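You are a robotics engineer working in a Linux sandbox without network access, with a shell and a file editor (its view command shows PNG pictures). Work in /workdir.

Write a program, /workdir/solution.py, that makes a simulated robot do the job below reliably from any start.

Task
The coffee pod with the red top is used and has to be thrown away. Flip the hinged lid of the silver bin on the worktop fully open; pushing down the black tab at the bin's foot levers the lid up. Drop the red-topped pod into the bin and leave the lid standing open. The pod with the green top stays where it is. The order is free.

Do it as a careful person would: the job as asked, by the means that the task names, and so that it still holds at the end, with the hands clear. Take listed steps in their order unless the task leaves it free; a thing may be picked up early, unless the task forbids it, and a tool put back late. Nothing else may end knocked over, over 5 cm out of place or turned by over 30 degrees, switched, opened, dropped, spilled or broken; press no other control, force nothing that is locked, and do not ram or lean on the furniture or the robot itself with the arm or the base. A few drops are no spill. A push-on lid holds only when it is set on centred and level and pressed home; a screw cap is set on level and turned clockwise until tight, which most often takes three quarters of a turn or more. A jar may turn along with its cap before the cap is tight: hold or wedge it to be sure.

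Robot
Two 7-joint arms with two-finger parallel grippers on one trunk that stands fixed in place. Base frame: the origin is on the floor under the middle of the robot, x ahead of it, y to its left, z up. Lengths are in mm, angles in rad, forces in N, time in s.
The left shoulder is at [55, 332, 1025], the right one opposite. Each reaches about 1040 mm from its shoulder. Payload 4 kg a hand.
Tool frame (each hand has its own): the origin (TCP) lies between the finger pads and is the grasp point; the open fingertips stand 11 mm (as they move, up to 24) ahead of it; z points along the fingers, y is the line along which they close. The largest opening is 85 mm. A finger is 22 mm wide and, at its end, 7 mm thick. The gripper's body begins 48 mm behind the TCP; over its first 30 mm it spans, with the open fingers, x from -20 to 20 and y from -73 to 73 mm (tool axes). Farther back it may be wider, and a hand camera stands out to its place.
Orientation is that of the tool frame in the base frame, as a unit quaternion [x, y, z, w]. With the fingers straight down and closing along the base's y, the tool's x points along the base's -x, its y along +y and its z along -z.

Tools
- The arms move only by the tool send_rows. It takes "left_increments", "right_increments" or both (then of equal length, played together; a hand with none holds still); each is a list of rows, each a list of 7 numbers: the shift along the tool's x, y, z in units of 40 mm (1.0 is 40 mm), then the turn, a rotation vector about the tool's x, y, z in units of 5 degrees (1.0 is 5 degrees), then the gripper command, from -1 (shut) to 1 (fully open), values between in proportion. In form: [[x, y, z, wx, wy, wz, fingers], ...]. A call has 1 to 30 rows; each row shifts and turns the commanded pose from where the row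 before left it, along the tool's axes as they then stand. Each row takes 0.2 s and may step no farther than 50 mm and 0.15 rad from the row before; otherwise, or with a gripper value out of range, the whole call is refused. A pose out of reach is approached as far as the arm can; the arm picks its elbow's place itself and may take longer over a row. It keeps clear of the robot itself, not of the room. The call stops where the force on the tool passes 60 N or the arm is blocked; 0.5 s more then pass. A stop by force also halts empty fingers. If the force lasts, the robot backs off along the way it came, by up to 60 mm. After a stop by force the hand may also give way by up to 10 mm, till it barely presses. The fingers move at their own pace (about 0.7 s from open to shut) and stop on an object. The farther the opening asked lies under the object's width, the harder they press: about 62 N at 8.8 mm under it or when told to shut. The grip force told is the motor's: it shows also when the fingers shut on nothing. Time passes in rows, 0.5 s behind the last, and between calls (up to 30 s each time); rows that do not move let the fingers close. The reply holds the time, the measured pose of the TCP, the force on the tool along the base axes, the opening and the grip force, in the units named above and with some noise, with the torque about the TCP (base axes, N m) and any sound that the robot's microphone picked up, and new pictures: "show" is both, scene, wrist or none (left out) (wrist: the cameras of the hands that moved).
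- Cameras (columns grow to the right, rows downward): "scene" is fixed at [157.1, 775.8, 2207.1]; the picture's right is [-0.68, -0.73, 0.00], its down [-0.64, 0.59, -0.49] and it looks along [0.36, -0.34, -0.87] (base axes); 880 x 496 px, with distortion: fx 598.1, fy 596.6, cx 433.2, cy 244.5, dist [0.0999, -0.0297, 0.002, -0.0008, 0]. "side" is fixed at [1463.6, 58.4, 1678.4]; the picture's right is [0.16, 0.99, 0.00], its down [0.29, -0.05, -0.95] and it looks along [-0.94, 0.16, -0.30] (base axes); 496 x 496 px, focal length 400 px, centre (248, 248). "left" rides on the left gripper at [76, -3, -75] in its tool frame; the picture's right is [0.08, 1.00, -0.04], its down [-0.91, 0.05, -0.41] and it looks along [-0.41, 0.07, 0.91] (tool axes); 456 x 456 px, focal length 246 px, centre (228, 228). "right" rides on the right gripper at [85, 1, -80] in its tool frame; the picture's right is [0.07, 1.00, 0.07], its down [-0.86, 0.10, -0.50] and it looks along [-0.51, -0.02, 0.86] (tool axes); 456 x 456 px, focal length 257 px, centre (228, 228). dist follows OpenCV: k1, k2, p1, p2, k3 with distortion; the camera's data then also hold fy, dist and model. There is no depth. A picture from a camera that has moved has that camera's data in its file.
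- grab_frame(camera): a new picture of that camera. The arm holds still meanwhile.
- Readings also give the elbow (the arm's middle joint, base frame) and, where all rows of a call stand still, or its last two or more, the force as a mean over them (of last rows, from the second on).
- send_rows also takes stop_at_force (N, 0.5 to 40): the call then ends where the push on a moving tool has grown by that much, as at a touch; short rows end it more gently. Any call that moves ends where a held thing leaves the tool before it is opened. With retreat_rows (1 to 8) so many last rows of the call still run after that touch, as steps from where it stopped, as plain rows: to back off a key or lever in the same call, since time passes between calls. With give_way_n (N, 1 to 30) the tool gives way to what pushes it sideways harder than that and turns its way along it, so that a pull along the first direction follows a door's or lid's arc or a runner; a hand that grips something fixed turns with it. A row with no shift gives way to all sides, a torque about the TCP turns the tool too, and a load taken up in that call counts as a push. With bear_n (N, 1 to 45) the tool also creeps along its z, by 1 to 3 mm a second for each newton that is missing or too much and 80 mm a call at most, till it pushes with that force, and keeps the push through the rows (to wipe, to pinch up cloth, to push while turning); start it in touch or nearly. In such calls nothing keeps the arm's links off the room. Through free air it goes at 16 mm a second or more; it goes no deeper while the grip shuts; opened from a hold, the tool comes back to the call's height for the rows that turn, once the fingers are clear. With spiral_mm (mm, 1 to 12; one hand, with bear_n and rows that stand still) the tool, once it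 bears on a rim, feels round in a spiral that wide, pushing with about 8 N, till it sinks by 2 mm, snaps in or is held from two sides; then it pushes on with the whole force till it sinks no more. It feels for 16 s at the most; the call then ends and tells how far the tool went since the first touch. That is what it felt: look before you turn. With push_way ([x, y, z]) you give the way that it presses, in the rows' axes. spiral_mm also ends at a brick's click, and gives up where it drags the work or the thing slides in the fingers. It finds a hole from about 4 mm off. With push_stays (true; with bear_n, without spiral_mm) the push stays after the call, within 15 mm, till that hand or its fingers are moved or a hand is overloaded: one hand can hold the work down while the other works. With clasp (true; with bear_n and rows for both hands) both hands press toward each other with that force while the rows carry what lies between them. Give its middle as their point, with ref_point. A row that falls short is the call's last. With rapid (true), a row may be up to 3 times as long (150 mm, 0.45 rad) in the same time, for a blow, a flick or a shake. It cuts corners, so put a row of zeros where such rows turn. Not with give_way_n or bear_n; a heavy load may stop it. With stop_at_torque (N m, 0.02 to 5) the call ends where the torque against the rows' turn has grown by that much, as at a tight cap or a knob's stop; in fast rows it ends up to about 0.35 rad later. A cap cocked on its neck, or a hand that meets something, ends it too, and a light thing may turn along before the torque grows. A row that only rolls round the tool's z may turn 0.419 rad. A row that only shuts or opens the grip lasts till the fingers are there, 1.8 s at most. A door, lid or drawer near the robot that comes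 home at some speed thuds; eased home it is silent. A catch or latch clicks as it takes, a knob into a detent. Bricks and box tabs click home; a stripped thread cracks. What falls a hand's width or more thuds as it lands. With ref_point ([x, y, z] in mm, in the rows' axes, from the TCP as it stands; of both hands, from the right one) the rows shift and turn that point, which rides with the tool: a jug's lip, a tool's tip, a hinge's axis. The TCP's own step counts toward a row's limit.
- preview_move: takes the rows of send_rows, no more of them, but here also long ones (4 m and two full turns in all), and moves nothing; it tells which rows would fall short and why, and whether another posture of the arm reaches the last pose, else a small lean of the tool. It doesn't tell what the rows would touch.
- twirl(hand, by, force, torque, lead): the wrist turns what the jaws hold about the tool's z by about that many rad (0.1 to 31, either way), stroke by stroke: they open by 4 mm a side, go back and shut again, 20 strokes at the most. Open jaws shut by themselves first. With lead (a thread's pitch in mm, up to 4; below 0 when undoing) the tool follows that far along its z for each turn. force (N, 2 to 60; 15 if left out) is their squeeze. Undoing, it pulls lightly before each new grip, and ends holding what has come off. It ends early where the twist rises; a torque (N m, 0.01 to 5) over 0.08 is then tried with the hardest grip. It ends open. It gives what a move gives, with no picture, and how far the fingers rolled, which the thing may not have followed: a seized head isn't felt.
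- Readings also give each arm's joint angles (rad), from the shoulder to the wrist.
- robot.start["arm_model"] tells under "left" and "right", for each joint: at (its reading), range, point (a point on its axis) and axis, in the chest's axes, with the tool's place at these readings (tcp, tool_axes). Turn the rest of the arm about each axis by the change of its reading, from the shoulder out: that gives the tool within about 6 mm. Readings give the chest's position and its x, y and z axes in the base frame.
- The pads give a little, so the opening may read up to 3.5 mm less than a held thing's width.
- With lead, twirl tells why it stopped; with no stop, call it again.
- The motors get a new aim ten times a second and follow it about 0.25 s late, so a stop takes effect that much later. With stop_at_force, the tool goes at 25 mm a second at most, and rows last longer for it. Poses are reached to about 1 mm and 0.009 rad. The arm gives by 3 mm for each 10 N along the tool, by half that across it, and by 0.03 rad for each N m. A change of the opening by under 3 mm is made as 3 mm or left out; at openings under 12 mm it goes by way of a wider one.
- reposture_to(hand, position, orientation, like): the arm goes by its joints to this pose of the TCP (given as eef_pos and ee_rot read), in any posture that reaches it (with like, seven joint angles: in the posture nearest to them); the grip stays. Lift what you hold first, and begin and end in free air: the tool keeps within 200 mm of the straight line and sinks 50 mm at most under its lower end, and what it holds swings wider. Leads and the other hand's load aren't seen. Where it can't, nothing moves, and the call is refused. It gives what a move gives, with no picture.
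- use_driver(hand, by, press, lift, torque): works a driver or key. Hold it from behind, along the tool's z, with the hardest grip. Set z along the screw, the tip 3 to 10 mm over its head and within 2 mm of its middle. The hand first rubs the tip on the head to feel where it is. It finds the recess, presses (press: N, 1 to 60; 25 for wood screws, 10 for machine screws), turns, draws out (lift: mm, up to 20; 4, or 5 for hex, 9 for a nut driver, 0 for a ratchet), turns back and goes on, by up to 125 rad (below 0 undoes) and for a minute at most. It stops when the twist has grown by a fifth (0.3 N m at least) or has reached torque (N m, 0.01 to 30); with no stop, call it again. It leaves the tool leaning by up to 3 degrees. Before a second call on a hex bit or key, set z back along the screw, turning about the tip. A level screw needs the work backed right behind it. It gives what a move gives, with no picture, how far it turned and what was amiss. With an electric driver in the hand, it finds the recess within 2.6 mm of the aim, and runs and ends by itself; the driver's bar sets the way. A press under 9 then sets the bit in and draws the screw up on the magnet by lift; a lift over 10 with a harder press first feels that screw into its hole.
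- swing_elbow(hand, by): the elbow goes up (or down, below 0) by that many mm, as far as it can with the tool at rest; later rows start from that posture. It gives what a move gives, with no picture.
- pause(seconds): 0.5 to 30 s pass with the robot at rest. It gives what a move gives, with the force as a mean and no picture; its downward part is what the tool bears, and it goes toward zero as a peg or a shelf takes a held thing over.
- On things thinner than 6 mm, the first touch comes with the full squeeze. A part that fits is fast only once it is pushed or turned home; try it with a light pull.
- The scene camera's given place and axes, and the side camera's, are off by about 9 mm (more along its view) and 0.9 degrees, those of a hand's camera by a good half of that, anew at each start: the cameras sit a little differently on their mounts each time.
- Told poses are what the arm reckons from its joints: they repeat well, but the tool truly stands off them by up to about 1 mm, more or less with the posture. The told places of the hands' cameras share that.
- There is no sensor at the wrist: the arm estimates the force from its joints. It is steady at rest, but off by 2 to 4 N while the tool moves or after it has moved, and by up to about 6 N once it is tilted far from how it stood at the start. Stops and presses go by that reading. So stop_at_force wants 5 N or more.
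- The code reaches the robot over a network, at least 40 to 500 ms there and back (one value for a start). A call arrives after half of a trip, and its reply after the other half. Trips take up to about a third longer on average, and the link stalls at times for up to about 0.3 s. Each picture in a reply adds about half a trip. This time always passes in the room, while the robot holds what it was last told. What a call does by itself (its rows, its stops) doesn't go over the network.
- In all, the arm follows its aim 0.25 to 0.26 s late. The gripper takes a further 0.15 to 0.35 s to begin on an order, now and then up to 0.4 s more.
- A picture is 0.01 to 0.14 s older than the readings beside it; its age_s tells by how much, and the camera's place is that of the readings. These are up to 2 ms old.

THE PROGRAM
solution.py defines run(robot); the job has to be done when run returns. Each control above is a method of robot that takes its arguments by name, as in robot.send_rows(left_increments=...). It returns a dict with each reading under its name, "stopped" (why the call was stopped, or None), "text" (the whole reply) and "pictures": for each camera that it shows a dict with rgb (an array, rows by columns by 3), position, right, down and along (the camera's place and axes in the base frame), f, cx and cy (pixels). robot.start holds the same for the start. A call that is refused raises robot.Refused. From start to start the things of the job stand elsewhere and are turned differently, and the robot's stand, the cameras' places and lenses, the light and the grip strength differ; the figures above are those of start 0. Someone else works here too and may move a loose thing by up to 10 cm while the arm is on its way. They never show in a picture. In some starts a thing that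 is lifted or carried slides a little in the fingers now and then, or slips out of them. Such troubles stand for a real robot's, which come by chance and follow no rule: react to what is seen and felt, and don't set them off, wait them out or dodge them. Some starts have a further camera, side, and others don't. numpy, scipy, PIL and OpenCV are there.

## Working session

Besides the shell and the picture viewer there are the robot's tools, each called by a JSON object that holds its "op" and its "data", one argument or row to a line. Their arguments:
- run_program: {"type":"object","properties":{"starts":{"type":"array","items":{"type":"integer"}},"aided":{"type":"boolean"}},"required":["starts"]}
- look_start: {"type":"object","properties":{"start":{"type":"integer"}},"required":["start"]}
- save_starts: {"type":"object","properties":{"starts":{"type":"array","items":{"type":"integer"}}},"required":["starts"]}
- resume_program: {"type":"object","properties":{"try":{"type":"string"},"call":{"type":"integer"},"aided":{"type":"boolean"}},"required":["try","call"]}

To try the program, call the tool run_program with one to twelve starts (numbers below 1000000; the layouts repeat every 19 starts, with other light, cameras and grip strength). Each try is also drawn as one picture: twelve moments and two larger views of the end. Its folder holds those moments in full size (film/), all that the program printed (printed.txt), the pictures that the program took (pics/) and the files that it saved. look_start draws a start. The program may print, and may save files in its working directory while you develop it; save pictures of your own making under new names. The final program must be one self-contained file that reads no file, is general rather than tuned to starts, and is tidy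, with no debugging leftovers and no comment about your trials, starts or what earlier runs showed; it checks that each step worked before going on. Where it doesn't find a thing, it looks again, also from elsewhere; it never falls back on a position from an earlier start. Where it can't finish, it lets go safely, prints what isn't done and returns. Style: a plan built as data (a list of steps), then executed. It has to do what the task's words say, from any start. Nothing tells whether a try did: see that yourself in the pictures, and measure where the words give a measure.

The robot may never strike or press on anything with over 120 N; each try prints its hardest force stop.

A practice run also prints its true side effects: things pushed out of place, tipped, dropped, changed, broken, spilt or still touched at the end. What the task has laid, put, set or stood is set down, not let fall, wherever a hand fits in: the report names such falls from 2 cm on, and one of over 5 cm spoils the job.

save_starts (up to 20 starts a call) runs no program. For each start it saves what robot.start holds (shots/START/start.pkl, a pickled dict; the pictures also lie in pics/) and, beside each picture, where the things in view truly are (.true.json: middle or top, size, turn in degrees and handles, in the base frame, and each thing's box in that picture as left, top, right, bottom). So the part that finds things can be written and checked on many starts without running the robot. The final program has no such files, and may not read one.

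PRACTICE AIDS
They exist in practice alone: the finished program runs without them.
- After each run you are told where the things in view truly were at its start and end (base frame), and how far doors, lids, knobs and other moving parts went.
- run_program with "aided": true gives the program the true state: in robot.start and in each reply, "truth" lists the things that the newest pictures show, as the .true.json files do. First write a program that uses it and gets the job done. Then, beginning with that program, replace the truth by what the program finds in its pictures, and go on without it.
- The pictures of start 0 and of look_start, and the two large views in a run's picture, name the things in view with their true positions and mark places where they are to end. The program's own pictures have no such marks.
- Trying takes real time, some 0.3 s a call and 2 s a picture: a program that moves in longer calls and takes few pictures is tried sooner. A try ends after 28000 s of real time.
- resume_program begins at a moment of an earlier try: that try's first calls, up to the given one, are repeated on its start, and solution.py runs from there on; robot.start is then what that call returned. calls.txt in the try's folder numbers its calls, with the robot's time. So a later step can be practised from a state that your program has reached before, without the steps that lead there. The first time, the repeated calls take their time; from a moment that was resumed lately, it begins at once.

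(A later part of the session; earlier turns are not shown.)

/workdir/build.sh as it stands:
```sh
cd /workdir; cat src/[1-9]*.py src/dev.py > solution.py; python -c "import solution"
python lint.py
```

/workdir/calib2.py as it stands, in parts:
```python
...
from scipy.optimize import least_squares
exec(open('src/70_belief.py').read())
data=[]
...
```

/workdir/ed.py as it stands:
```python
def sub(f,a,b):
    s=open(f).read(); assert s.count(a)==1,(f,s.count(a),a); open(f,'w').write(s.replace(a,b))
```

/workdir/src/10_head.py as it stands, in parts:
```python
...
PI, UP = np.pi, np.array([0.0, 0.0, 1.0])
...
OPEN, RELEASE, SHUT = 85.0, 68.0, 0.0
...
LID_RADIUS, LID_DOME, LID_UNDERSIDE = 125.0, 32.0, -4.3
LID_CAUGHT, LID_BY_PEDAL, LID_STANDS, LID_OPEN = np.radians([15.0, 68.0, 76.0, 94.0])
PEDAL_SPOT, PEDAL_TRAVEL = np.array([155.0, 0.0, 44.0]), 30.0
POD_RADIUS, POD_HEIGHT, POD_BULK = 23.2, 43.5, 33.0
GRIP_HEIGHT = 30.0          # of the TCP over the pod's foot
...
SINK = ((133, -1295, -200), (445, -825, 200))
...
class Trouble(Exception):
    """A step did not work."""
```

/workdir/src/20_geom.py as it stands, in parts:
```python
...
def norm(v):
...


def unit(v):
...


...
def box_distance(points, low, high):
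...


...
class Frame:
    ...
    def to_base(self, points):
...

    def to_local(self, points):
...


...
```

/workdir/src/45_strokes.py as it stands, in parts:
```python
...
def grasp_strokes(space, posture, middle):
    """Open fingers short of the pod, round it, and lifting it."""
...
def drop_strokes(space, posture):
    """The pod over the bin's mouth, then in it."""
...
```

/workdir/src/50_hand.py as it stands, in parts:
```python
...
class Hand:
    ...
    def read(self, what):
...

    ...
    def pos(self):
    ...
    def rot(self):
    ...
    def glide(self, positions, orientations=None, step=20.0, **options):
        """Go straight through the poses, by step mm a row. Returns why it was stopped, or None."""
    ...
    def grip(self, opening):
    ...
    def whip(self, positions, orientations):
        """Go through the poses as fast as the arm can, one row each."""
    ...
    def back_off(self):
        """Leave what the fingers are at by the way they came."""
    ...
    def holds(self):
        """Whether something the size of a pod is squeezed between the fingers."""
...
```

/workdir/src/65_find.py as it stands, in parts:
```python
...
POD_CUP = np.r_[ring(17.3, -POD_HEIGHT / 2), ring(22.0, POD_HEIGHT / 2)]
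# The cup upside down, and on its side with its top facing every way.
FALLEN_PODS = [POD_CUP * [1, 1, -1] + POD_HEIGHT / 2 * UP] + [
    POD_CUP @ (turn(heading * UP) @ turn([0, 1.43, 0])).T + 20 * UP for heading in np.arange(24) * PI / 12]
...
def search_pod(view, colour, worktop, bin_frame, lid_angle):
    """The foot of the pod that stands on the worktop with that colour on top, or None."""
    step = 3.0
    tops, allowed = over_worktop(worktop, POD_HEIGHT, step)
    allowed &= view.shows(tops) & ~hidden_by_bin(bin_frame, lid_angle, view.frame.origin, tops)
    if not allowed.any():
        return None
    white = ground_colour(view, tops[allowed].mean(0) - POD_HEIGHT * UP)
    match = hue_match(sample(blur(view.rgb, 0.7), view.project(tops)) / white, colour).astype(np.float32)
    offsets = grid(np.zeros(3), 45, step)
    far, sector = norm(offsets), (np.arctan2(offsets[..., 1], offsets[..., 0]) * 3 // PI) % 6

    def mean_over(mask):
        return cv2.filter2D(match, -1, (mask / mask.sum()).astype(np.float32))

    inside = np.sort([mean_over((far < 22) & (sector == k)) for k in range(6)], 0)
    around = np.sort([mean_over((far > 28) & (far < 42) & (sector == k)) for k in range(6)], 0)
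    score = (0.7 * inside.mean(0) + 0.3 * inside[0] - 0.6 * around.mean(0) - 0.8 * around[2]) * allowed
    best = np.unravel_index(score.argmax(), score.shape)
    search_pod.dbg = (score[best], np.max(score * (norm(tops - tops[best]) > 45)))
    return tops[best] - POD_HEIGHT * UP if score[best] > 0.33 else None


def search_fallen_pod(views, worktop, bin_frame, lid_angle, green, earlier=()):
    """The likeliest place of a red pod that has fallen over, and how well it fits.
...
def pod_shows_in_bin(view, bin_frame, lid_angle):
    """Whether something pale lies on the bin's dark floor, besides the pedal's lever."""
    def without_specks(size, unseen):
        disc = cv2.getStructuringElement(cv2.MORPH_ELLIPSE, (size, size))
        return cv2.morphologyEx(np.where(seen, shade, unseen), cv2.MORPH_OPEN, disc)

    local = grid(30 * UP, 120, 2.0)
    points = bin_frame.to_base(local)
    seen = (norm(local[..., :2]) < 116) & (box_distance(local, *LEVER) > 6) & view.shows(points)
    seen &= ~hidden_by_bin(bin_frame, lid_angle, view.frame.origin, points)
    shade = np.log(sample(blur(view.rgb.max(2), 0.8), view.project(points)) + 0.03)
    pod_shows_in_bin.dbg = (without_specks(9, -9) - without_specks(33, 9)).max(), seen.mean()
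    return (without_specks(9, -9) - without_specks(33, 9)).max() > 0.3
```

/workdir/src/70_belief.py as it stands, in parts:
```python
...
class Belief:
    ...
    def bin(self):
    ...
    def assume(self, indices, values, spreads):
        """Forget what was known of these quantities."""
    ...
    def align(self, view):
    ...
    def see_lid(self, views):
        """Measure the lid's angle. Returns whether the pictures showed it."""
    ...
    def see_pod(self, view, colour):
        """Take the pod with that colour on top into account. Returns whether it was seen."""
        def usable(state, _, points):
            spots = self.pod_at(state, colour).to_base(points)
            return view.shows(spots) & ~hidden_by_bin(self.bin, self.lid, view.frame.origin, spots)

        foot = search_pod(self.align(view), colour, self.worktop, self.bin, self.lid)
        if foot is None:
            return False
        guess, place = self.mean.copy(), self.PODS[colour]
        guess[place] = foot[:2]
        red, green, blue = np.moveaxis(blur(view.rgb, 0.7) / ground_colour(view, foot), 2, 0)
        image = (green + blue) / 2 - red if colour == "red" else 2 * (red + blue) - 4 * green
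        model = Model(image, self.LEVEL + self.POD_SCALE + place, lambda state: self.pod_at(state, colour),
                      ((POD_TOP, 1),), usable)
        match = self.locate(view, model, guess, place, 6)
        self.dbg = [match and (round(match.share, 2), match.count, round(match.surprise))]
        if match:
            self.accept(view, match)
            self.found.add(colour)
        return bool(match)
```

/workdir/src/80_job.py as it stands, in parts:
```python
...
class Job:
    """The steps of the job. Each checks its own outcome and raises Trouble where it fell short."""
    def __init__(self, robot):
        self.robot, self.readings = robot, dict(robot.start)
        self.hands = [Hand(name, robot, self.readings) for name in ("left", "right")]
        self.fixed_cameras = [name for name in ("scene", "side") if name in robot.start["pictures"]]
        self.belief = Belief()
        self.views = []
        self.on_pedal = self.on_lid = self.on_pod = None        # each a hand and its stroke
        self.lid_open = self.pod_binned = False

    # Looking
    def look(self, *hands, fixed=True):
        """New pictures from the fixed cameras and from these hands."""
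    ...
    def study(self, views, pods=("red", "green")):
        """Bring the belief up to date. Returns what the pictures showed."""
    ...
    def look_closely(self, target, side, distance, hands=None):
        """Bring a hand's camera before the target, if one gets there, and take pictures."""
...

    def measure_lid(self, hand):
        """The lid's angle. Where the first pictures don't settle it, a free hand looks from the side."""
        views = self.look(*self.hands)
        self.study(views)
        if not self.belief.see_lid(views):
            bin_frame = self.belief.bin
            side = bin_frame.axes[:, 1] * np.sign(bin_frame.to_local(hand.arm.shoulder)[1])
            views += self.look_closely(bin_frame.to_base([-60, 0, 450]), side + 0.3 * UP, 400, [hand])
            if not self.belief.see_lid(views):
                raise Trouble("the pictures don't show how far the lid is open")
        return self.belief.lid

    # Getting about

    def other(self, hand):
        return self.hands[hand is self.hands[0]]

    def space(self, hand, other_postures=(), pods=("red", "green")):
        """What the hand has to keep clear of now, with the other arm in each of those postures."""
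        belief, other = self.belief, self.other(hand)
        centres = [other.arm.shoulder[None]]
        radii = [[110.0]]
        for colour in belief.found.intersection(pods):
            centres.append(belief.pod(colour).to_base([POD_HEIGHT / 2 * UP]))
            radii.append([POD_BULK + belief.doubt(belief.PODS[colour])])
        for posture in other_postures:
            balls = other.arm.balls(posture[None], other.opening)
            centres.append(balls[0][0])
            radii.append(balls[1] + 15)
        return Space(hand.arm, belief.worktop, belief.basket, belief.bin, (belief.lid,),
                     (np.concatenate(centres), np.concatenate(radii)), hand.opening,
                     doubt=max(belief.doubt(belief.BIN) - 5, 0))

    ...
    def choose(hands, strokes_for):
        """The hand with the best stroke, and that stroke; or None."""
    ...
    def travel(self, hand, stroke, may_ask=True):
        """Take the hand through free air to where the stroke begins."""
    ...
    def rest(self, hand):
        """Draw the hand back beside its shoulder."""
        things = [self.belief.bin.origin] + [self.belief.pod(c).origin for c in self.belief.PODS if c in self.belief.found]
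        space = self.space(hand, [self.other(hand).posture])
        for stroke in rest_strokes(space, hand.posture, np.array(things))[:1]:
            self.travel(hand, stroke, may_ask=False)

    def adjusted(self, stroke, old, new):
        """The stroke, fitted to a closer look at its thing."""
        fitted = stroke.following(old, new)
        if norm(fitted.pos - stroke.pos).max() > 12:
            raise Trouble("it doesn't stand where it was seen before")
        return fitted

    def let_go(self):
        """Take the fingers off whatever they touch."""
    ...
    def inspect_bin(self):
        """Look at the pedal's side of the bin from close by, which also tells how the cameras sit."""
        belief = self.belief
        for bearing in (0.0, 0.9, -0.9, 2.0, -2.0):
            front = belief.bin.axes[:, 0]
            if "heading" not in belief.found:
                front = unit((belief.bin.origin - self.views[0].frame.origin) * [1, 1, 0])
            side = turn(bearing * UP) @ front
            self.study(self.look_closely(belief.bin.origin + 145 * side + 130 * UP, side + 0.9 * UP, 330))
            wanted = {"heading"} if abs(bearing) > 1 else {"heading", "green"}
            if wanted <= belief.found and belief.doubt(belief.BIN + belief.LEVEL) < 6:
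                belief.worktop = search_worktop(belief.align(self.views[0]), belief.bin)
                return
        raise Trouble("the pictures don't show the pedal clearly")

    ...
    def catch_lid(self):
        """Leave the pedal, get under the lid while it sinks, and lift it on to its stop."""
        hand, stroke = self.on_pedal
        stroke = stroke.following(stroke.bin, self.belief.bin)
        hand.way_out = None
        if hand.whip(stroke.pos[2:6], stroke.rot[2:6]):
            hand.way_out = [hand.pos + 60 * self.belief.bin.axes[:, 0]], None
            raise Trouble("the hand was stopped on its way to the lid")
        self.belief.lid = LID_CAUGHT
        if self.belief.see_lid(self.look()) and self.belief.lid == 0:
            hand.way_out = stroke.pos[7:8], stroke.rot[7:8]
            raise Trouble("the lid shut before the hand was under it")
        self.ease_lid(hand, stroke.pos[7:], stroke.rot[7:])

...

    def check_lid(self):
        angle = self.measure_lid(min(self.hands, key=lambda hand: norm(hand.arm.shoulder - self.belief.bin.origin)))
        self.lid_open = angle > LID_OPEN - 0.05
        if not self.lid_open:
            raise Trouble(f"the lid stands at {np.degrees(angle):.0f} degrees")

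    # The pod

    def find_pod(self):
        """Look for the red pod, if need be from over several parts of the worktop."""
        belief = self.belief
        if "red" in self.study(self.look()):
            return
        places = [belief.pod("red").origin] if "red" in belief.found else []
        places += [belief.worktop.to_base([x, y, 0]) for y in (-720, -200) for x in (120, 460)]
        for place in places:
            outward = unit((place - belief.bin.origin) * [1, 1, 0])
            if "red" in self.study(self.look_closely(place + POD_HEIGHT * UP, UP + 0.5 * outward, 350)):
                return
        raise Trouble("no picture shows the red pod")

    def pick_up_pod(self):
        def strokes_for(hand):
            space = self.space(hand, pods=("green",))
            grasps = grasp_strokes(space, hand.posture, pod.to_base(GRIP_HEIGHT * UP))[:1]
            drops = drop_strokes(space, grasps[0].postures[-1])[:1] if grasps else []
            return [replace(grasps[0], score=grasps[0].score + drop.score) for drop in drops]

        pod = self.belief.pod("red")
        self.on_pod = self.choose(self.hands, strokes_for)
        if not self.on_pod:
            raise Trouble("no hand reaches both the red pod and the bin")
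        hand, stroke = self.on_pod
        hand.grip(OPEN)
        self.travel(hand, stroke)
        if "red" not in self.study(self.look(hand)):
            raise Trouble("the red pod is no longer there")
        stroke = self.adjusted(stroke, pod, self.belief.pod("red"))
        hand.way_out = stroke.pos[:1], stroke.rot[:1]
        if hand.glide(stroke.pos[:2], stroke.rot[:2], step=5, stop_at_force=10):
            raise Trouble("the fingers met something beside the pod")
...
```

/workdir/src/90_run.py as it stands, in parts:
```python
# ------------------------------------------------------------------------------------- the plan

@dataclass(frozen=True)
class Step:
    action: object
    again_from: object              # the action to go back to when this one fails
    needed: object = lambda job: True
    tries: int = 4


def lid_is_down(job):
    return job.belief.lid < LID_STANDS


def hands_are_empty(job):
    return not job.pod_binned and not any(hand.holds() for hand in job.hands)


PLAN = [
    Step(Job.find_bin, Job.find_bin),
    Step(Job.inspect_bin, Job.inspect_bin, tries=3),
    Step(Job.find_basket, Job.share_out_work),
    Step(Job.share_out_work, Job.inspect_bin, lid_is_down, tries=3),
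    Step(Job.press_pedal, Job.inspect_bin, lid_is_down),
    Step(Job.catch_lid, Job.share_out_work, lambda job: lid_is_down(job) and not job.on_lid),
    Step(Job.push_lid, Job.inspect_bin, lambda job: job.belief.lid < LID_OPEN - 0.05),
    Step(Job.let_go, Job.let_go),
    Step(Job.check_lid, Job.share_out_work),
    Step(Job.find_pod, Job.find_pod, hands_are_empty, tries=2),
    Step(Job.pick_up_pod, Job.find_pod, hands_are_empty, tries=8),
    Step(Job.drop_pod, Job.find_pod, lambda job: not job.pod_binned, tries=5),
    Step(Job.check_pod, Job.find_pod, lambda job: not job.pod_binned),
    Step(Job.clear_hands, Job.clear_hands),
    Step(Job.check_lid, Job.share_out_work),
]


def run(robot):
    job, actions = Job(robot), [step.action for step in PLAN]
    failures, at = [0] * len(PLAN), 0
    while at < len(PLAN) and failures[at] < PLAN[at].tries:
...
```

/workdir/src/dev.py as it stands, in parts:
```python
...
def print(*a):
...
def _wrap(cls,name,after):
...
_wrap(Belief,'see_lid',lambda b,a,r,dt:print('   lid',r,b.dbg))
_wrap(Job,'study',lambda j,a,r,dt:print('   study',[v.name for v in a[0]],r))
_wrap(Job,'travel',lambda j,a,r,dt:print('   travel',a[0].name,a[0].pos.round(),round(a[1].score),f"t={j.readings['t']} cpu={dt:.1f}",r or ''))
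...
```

```bash
cd /workdir && python - <<'E'
from ed import sub
f='src/65_find.py'
sub(f,'without_specks(33, 9)).max() > 0.3\n','without_specks(33, 9)).max() > 0.4\n')
sub(f,'''    if not allowed.any():
''','''    if colour == "green":       # not to be taken for the green mug in the sink
        allowed &= box_distance(worktop.to_local(tops), *SINK) > 90
    if not allowed.any():
''')
sub(f,'''# The cup upside down, and on its side with its top facing every way.
FALLEN_PODS = [POD_CUP * [1, 1, -1] + POD_HEIGHT / 2 * UP] + [''','''# The cup either way up, and on its side with its top facing every way.
FALLEN_PODS = [POD_CUP * [1, 1, sign] + POD_HEIGHT / 2 * UP for sign in (1, -1)] + [''')
open('src/70_belief.py','a').write('''XX''')
sub('src/70_belief.py','''        return bool(match)


XX''','''        return bool(match)

    def guess_fallen_pod(self, views, earlier=()):
        return search_fallen_pod([self.align(view) for view in views], self.worktop, self.bin, self.lid,
                                 self.pod("green").origin, earlier)

    def see_fallen_pod(self, view):
        """Take the red pod into account, whichever way it lies. Returns whether it was seen."""
        foot, score = self.guess_fallen_pod([view])
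        if score < 0.32 or "green" not in self.found:
            return False
        self.assume(self.PODS["red"], foot[:2], [3, 3])
        self.found.add("red")
        return True


''')
f='src/80_job.py'
sub(f,'''        self.lid_open = self.pod_binned = False
''','''        self.lid_open = self.pod_touched = self.pod_heard = self.pod_binned = False
''')
s=open(f).read()
i=s.index('    def measure_lid'); j=s.index('    # Getting about')
s=s[:i]+'''    def spot_pod(self, views):
        """Whether a hand's picture shows the red pod. Once it has been touched, it may well lie on its side."""
        ways = [lambda view: self.belief.see_pod(view, "red"), self.belief.see_fallen_pod]
        self.study(views, pods=("green",))
        return any(see(view) for see in (ways[::-1] if self.pod_touched else ways)
                   for view in views if view.name not in self.fixed_cameras)

    def look_into_bin(self):
        """Whether the pod shows on the bin's floor."""
        views = self.look_closely(self.belief.bin.to_base(90 * UP), UP, 400)
        self.study(views, pods=())
        return any(pod_shows_in_bin(view, self.belief.bin, self.belief.lid)
                   for view in views if view.name not in self.fixed_cameras)

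'''+s[j:]
i=s.index('    def check_lid')
s=s[:i]+'''    def check_lid(self):
        """Measure the lid's angle. Where the first pictures leave doubt, a hand looks from the side."""
        belief, views = self.belief, self.look(*self.hands)
        self.study(views, pods=())
        if not belief.see_lid(views) or LID_STANDS < belief.lid < LID_AT_STOP:
            side = belief.bin.axes[:, 1] * np.sign(belief.bin.to_local(np.zeros(3))[1])
            views += self.look_closely(belief.bin.to_base([-60, 0, 450]), side + 0.3 * UP, 400)
            if not belief.see_lid(views):
                raise Trouble("the pictures don't show how far the lid is open")
        self.lid_open = belief.lid > LID_AT_STOP
        if not self.lid_open:
            raise Trouble(f"the lid stands at {np.degrees(belief.lid):.0f} degrees")

    # The pod

    def find_pod(self):
        """Look for the red pod, if need be from over several parts of the worktop and in the bin."""
        belief, views = self.belief, self.look()
        if self.spot_pod(self.look(self.on_pod[0], fixed=False)) if self.on_pod else "red" in self.study(views):
            return
        last = belief.pod("red").origin if "red" in belief.found else belief.bin.origin
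        places = [belief.worktop.to_base([x, y, 0]) for y in (-780, -480, -180) for x in (90, 440)]
        places.sort(key=lambda place: norm(place - last))
        likely = belief.guess_fallen_pod(views, self.views[:len(views)])[0] if self.pod_touched else last
        for k, place in enumerate([likely] + places):
            outward = place - belief.bin.origin
            target = belief.bin.origin + unit(outward) * max(norm(outward), 170) + POD_HEIGHT * UP
            if self.spot_pod(self.look_closely(target, UP + 0.4 * unit(outward), 330)):
                return
            self.pod_binned = self.pod_touched and k in (0, len(places)) and self.look_into_bin()
            if self.pod_binned:
                return
        raise Trouble("no picture shows the red pod")

    def pick_up_pod(self):
        def strokes_for(hand):
            space = self.space(hand, pods=("green",))
            grasps = grasp_strokes(space, hand.posture, pod.to_base(GRIP_HEIGHT * UP))[:1]
            drops = drop_strokes(space, grasps[0].postures[-1])[:1] if grasps else []
            return [replace(grasps[0], score=grasps[0].score + drop.score) for drop in drops]

        pod = self.belief.pod("red")
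        choice = self.choose(self.hands, strokes_for)
        if not choice:
            raise Trouble("no hand reaches both the red pod and the bin")
        hand, stroke = self.on_pod = choice
        self.leave_bin(self.other(hand))
        hand.grip(OPEN)
        self.travel(hand, stroke)
        if not self.spot_pod(self.look(hand, fixed=False)):
            raise Trouble("the red pod is no longer there")
        stroke = self.adjusted(stroke, pod, self.belief.pod("red"))
        hand.way_out, self.pod_touched = (stroke.pos[:1], stroke.rot[:1]), True
        if hand.glide(stroke.pos[:2], stroke.rot[:2], step=5, stop_at_force=10):
            raise Trouble("the fingers met something beside the pod")
        for squeeze in (7, 12):
            if not hand.holds():
                hand.grip(2 * POD_RADIUS * pod.scale - squeeze)
                print("DBG grip", hand.opening, hand.read("width"), hand.read("grasp_force"))
        if not hand.holds():
            raise Trouble("the fingers closed on nothing")
        hand.way_out = stroke.pos[2:], stroke.rot[2:]
        hand.glide(*hand.way_out, step=15)
        if not hand.holds():
            raise Trouble("the pod slipped out of the fingers")
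        hand.way_out = None

    def drop_pod(self):
        hand = self.on_pod[0]
        choice = self.choose([hand], lambda hand: drop_strokes(self.space(hand, pods=("green",)), hand.posture))
        if not choice:
            raise Trouble("the hand doesn't reach the bin's mouth")
        self.travel(*choice)
        views = self.look()
        self.study(views, pods=())
        if self.belief.see_lid(views) and self.belief.lid < LID_STANDS:
            self.lid_open = False
            raise Trouble("the lid has shut")
        stroke = self.adjusted(choice[1], choice[1].bin, self.belief.bin)
        hand.way_out = stroke.pos[:1], stroke.rot[:1]
        if hand.glide(stroke.pos[1:], stroke.rot[1:], step=12) and hand.holds():
            raise Trouble("the hand was stopped at the bin's mouth")
        print("DBG drop", hand.read("width"), hand.read("grasp_force"))
        hand.grip(RELEASE)
        self.pod_heard = "thud" in self.readings["text"]
        print("DBG heard", self.pod_heard)
        hand.back_off()

    def check_pod(self):
        """The pod has to show in the bin, or at least have been heard to land and be gone from the worktop."""
        self.pod_binned = (any(self.look_into_bin() for _ in range(2))
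                           or self.pod_heard and "red" not in self.study(self.look(*self.hands)))
        if not self.pod_binned:
            raise Trouble("the red pod doesn't show in the bin")

    def put_pod_back(self):
        hand, stroke = self.on_pod
        self.travel(hand, stroke)
        hand.way_out = stroke.pos[:1], stroke.rot[:1]
        hand.glide(stroke.pos[1:2] - 3 * UP, stroke.rot[1:2], step=5, stop_at_force=8)
        hand.grip(OPEN)
        hand.back_off()

    def clear_hands(self):
        for hand in sorted(self.hands, key=lambda hand: -hand.pos[2]):
            self.leave_bin(hand)


'''
open(f,'w').write(s)
sub(f,'''    def adjusted(self''','''    def leave_bin(self, hand):
        if norm((hand.pos - self.belief.bin.origin)[:2]) < 330:
            self.rest(hand)

    def adjusted(self''')
sub(f,'''        hand.way_out = None
        if hand.whip(''','''        if hand.whip(''')
sub(f,'''        things = [self.belief.bin.origin] + [self.belief.pod(c).origin for c in self.belief.PODS if c in self.belief.found]
''','''        belief = self.belief
        things = [belief.bin.origin] + [belief.pod(colour).origin for colour in belief.PODS if colour in belief.found]
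''')
sub(f,"for colour in belief.found.intersection(pods):","for colour in sorted(belief.found.intersection(pods)):")
sub('src/10_head.py','LID_STANDS, LID_OPEN = np.radians([15.0, 68.0, 76.0, 94.0])','LID_STANDS, LID_AT_STOP, LID_OPEN = np.radians([15.0, 68.0, 76.0, 91.2, 94.0])')
open('src/90_run.py','w').write('''# ------------------------------------------------------------------------------------- the plan

@dataclass(frozen=True)
class Step:
    action: object
    again_from: object                  # the action to go back to when this one fails
    needed: object = lambda job: True
    tries: int = 4
    vital: bool = True                  # whether the plan ends when the tries are used up


def lid_is_down(job):
    return job.belief.lid < LID_STANDS


def pod_is_held(job):
    return any(hand.holds() for hand in job.hands)


def pod_is_due(job):
    return not job.pod_binned and not lid_is_down(job)


def pod_is_to_fetch(job):
    return pod_is_due(job) and not pod_is_held(job)


PLAN = [
    Step(Job.find_bin, Job.find_bin),
    Step(Job.inspect_bin, Job.inspect_bin, tries=3),
    Step(Job.find_basket, Job.find_basket, lid_is_down, tries=1, vital=False),
    Step(Job.put_pod_back, Job.put_pod_back, lambda job: lid_is_down(job) and pod_is_held(job)),
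    Step(Job.share_out_work, Job.inspect_bin, lid_is_down, tries=6),
    Step(Job.press_pedal, Job.inspect_bin, lid_is_down, tries=5),
    Step(Job.catch_lid, Job.inspect_bin, lambda job: lid_is_down(job) and not job.on_lid, tries=6),
    Step(Job.push_lid, Job.inspect_bin, lambda job: job.belief.lid < LID_AT_STOP and not job.lid_open),
    Step(Job.let_go, Job.let_go),
    Step(Job.check_lid, Job.share_out_work, lambda job: not job.lid_open, vital=False),
    Step(Job.find_pod, Job.find_pod, pod_is_to_fetch, tries=2),
    Step(Job.pick_up_pod, Job.find_pod, pod_is_to_fetch, tries=10),
    Step(Job.drop_pod, Job.put_pod_back, pod_is_due, tries=7),
    Step(Job.check_pod, Job.find_pod, pod_is_due),
    Step(Job.clear_hands, Job.clear_hands, vital=False),
    Step(Job.check_lid, Job.share_out_work, tries=2),
]
GIVING_UP = [
    Step(Job.put_pod_back, Job.put_pod_back, pod_is_held),
    Step(Job.clear_hands, Job.clear_hands, lambda job: job.belief.basket),
]


def carry_out(plan, job):
    """Returns whether the plan was gone through to its end."""
    actions, failures, at = [step.action for step in plan], [0] * len(plan), 0
    while at < len(plan):
        step, following = plan[at], at + 1
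        try:
            if step.needed(job):
                step.action(job)
        except (Trouble, job.robot.Refused) as trouble:
            print(f"{step.action.__name__}: {trouble}")
            job.let_go()
            failures[at] += 1
            if failures[at] < step.tries:
                following = actions.index(step.again_from)
            elif step.vital:
                return False
        at = following
    return True


def run(robot):
    job = Job(robot)
    if not carry_out(PLAN, job):
        carry_out(GIVING_UP, job)
    if not job.lid_open:
        print("Not done: the lid does not stand fully open.")
    if not job.pod_binned:
        print("Not done: the red pod is not in the bin.")
''')
sub('src/dev.py',"_wrap(Job,'study'","""_wrap(Belief,'guess_fallen_pod',lambda b,a,r,dt:print('   fallen',[v.name for v in a[0]],r))
_wrap(Job,'look_into_bin',lambda j,a,r,dt:print('DBG inbin',r,np.round(pod_shows_in_bin.dbg,2)))
_wrap(Job,'study'""")
E
sh build.sh
```

```text
undefined set() unused set()
long [1153, 1168]
```

{"op": "run_program", "data": {
  "starts": [195,194,17,209,216,220,228,235,239]
}}

```text
start 195: the program ran to its end; ended at 160 s after 97 calls; force stops 0; side effects: none; picture: runs/015_start195/film.png
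truly, at the start (base frame, mm): trash can lid middle [749.0, -88.0, 1273.0], turned to -0.0 degrees (shut 0.0, open 94.0); dark roast pod middle [744.0, -412.0, 931.0], turned -178.0 degrees; house blend pod middle [483.0, 83.0, 931.0], turned -52.0 degrees
truly, at the end (base frame, mm): trash can lid middle [733.0, -236.0, 1384.0], turned to 94.0 degrees (shut 0.0, open 94.0)
truly, parts that move: trash can lid turns from 0 (shut) to 94 (open) degrees: -0 at the start, -0 to 94 on the way, 94 at the end; trash can pedal turns from 0 (shut) to 6 (open) degrees: -0 at the start, -0 to 6.5 on the way, -0 at the end; peninsula top drawer slides from 0 (shut) to 410 (open) mm: 0 at the start, 0 to 0 on the way, 0 at the end

start 194: the program ran to its end; ended at 157 s after 93 calls; force stops 0; side effects: none; picture: runs/015_start194/film.png
truly, at the start (base frame, mm): trash can lid middle [721.0, 66.0, 1284.0], turned to -0.0 degrees (shut 0.0, open 94.0); dark roast pod middle [909.0, -216.0, 943.0], turned 18.0 degrees; house blend pod middle [474.0, 165.0, 943.0], turned -49.0 degrees; trash can pedal middle [675.0, 207.0, 960.0], turned to -0.0 degrees (shut 0.0, open 6.0)
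truly, at the end (base frame, mm): trash can lid middle [766.0, -76.0, 1395.0], turned to 94.0 degrees (shut 0.0, open 94.0); trash can top [721.0, 65.0, 945.0], turned -162.0 degrees
truly, parts that move: trash can lid turns from 0 (shut) to 94 (open) degrees: -0 at the start, -0 to 94 on the way, 94 at the end; trash can pedal turns from 0 (shut) to 6 (open) degrees: -0 at the start, -0 to 6.5 on the way, -0 at the end; peninsula top drawer slides from 0 (shut) to 410 (open) mm: 0 at the start, 0 to 0 on the way, 0 at the end; filter tap lever turns from 0 (shut) to 60 (open) degrees: 0 at the start, 0 to 0 on the way, 0 at the end

start 17: the program ran to its end; ended at 158 s after 81 calls; force stops 0; side effects: none; picture: runs/015_start17/film.png
truly, at the start (base frame, mm): trash can lid middle [641.0, 330.0, 1276.0], turned to -0.0 degrees (shut 0.0, open 94.0); dark roast pod middle [785.0, 25.0, 934.0], turned 174.0 degrees; trash can pedal middle [492.0, 327.0, 952.0], turned to -0.0 degrees (shut 0.0, open 6.0); house blend pod middle [521.0, 512.0, 934.0], turned -87.0 degrees; trash can middle [642.0, 330.0, 1085.0], turned -89.0 degrees
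truly, at the end (base frame, mm): trash can lid middle [790.0, 334.0, 1387.0], turned to 94.0 degrees (shut 0.0, open 94.0)
truly, parts that move: trash can lid turns from 0 (shut) to 94 (open) degrees: -0 at the start, -0 to 94 on the way, 94 at the end; trash can pedal turns from 0 (shut) to 6 (open) degrees: -0 at the start, -0 to 6.5 on the way, -0 at the end; peninsula top drawer slides from 0 (shut) to 410 (open) mm: 0 at the start, 0 to 0 on the way, 0 at the end; filter tap lever turns from 0 (shut) to 60 (open) degrees: 0 at the start, 0 to 0 on the way, 0 at the end

start 209: the program ran to its end; ended at 343 s after 222 calls; force stops 0; side effects: none; picture: runs/015_start209/film.png
truly, at the start (base frame, mm): trash can lid middle [536.0, 584.0, 1275.0], turned to -0.0 degrees (shut 0.0, open 94.0); dark roast pod middle [589.0, 360.0, 934.0], turned 114.0 degrees; trash can middle [535.0, 583.0, 1085.0], turned 177.0 degrees; house blend pod middle [493.0, 785.0, 934.0], turned -84.0 degrees; trash can pedal middle [543.0, 733.0, 951.0], turned to -0.0 degrees (shut 0.0, open 6.0)
truly, at the end (base frame, mm): trash can lid middle [529.0, 435.0, 1386.0], turned to 94.0 degrees (shut 0.0, open 94.0)
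truly, parts that move: trash can lid turns from 0 (shut) to 94 (open) degrees: -0 at the start, -0 to 94 on the way, 94 at the end; trash can pedal turns from 0 (shut) to 6 (open) degrees: -0 at the start, -0 to 6.5 on the way, -0 at the end; filter tap lever turns from 0 (shut) to 60 (open) degrees: 0 at the start, 0 to 0 on the way, 0 at the end
pick_up_pod: the pod slipped out of the fingers
find_pod: no picture shows the red pod
pick_up_pod: the red pod is no longer there
drop_pod: the pod slipped out of the fingers
pick_up_pod: the red pod is no longer there

start 216: the program ran to its end; ended at 274 s after 152 calls; force stops 0; side effects: none; picture: runs/015_start216/film.png
truly, at the start (base frame, mm): trash can lid middle [751.0, 15.0, 1269.0], turned to -0.0 degrees (shut 0.0, open 94.0); dark roast pod middle [870.0, -242.0, 927.0], turned 71.0 degrees; house blend pod middle [519.0, 150.0, 927.0], turned -51.0 degrees
truly, at the end (base frame, mm): trash can lid middle [629.0, -70.0, 1379.0], turned to 94.0 degrees (shut 0.0, open 94.0); dark roast pod middle [993.0, 131.0, 927.0], turned 74.0 degrees
truly, parts that move: trash can lid turns from 0 (shut) to 94 (open) degrees: -0 at the start, -0 to 94 on the way, 94 at the end; trash can pedal turns from 0 (shut) to 6 (open) degrees: -0 at the start, -0 to 6.5 on the way, -0 at the end; peninsula top drawer slides from 0 (shut) to 410 (open) mm: 0 at the start, 0 to 0 on the way, 0 at the end; filter tap lever turns from 0 (shut) to 60 (open) degrees: 0 at the start, 0 to 0 on the way, 0 at the end
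share_out_work: no hand reaches the pedal
drop_pod: the pod slipped out of the fingers
drop_pod: the pod slipped out of the fingers
pick_up_pod: no hand reaches both the red pod and the bin
pick_up_pod: no hand reaches both the red pod and the bin
pick_up_pod: no hand reaches both the red pod and the bin
pick_up_pod: no hand reaches both the red pod and the bin
pick_up_pod: no hand reaches both the red pod and the bin
pick_up_pod: no hand reaches both the red pod and the bin
pick_up_pod: no hand reaches both the red pod and the bin
pick_up_pod: no hand reaches both the red pod and the bin
pick_up_pod: no hand reaches both the red pod and the bin
pick_up_pod: no hand reaches both the red pod and the bin
Not done: the red pod is not in the bin.

start 220: the program ran to its end; ended at 117 s after 69 calls; force stops 0; side effects: none; picture: runs/015_start220/film.png
truly, at the start (base frame, mm): trash can lid middle [801.0, -586.0, 1276.0], turned to -0.0 degrees (shut 0.0, open 94.0); dark roast pod middle [518.0, -616.0, 934.0], turned 44.0 degrees; house blend pod middle [525.0, -175.0, 934.0], turned -85.0 degrees
truly, at the end (base frame, mm): trash can lid middle [737.0, -720.0, 1387.0], turned to 94.0 degrees (shut 0.0, open 94.0)
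truly, parts that move: trash can lid turns from 0 (shut) to 94 (open) degrees: -0 at the start, -0 to 94 on the way, 94 at the end; trash can pedal turns from 0 (shut) to 6 (open) degrees: -0 at the start, -0 to 6.5 on the way, -0 at the end; peninsula top drawer slides from 0 (shut) to 410 (open) mm: 0 at the start, 0 to 0 on the way, 0 at the end

start 228: the program ran to its end; ended at 125 s after 68 calls; force stops 0; side effects: none; picture: runs/015_start228/film.png
truly, at the start (base frame, mm): trash can lid middle [536.0, 584.0, 1275.0], turned to -0.0 degrees (shut 0.0, open 94.0); dark roast pod middle [589.0, 360.0, 934.0], turned 114.0 degrees; trash can middle [535.0, 583.0, 1085.0], turned 177.0 degrees; house blend pod middle [493.0, 785.0, 934.0], turned -84.0 degrees; trash can pedal middle [543.0, 733.0, 951.0], turned to -0.0 degrees (shut 0.0, open 6.0)
truly, at the end (base frame, mm): trash can lid middle [529.0, 435.0, 1386.0], turned to 94.0 degrees (shut 0.0, open 94.0); trash can middle [536.0, 583.0, 1085.0], turned 177.0 degrees
truly, parts that move: trash can lid turns from 0 (shut) to 94 (open) degrees: -0 at the start, -0 to 94 on the way, 94 at the end; trash can pedal turns from 0 (shut) to 6 (open) degrees: -0 at the start, -0 to 6.5 on the way, -0 at the end

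start 235: the program ran to its end; ended at 164 s after 93 calls; force stops 0; side effects: none; picture: runs/015_start235/film.png
truly, at the start (base frame, mm): trash can lid middle [751.0, 15.0, 1269.0], turned to -0.0 degrees (shut 0.0, open 94.0); dark roast pod middle [870.0, -242.0, 927.0], turned 71.0 degrees; house blend pod middle [519.0, 150.0, 927.0], turned -51.0 degrees
truly, at the end (base frame, mm): trash can lid middle [629.0, -70.0, 1379.0], turned to 94.0 degrees (shut 0.0, open 94.0)
truly, parts that move: trash can lid turns from 0 (shut) to 94 (open) degrees: -0 at the start, -0 to 94 on the way, 94 at the end; trash can pedal turns from 0 (shut) to 6 (open) degrees: -0 at the start, -0 to 6.5 on the way, -0 at the end; peninsula top drawer slides from 0 (shut) to 410 (open) mm: 0 at the start, 0 to 0 on the way, 0 at the end

start 239: the program ran to its end; ended at 126 s after 77 calls; force stops 0; side effects: none; picture: runs/015_start239/film.png
truly, at the start (base frame, mm): trash can lid middle [801.0, -586.0, 1276.0], turned to -0.0 degrees (shut 0.0, open 94.0); dark roast pod middle [518.0, -616.0, 934.0], turned 44.0 degrees; house blend pod middle [525.0, -175.0, 934.0], turned -85.0 degrees
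truly, at the end (base frame, mm): trash can lid middle [737.0, -720.0, 1387.0], turned to 94.0 degrees (shut 0.0, open 94.0)
truly, parts that move: trash can lid turns from 0 (shut) to 94 (open) degrees: -0 at the start, -0 to 94 on the way, 94 at the end; trash can pedal turns from 0 (shut) to 6 (open) degrees: -0 at the start, -0 to 6.5 on the way, -0 at the end; peninsula top drawer slides from 0 (shut) to 410 (open) mm: 0 at the start, 0 to 0 on the way, 0 at the end
```

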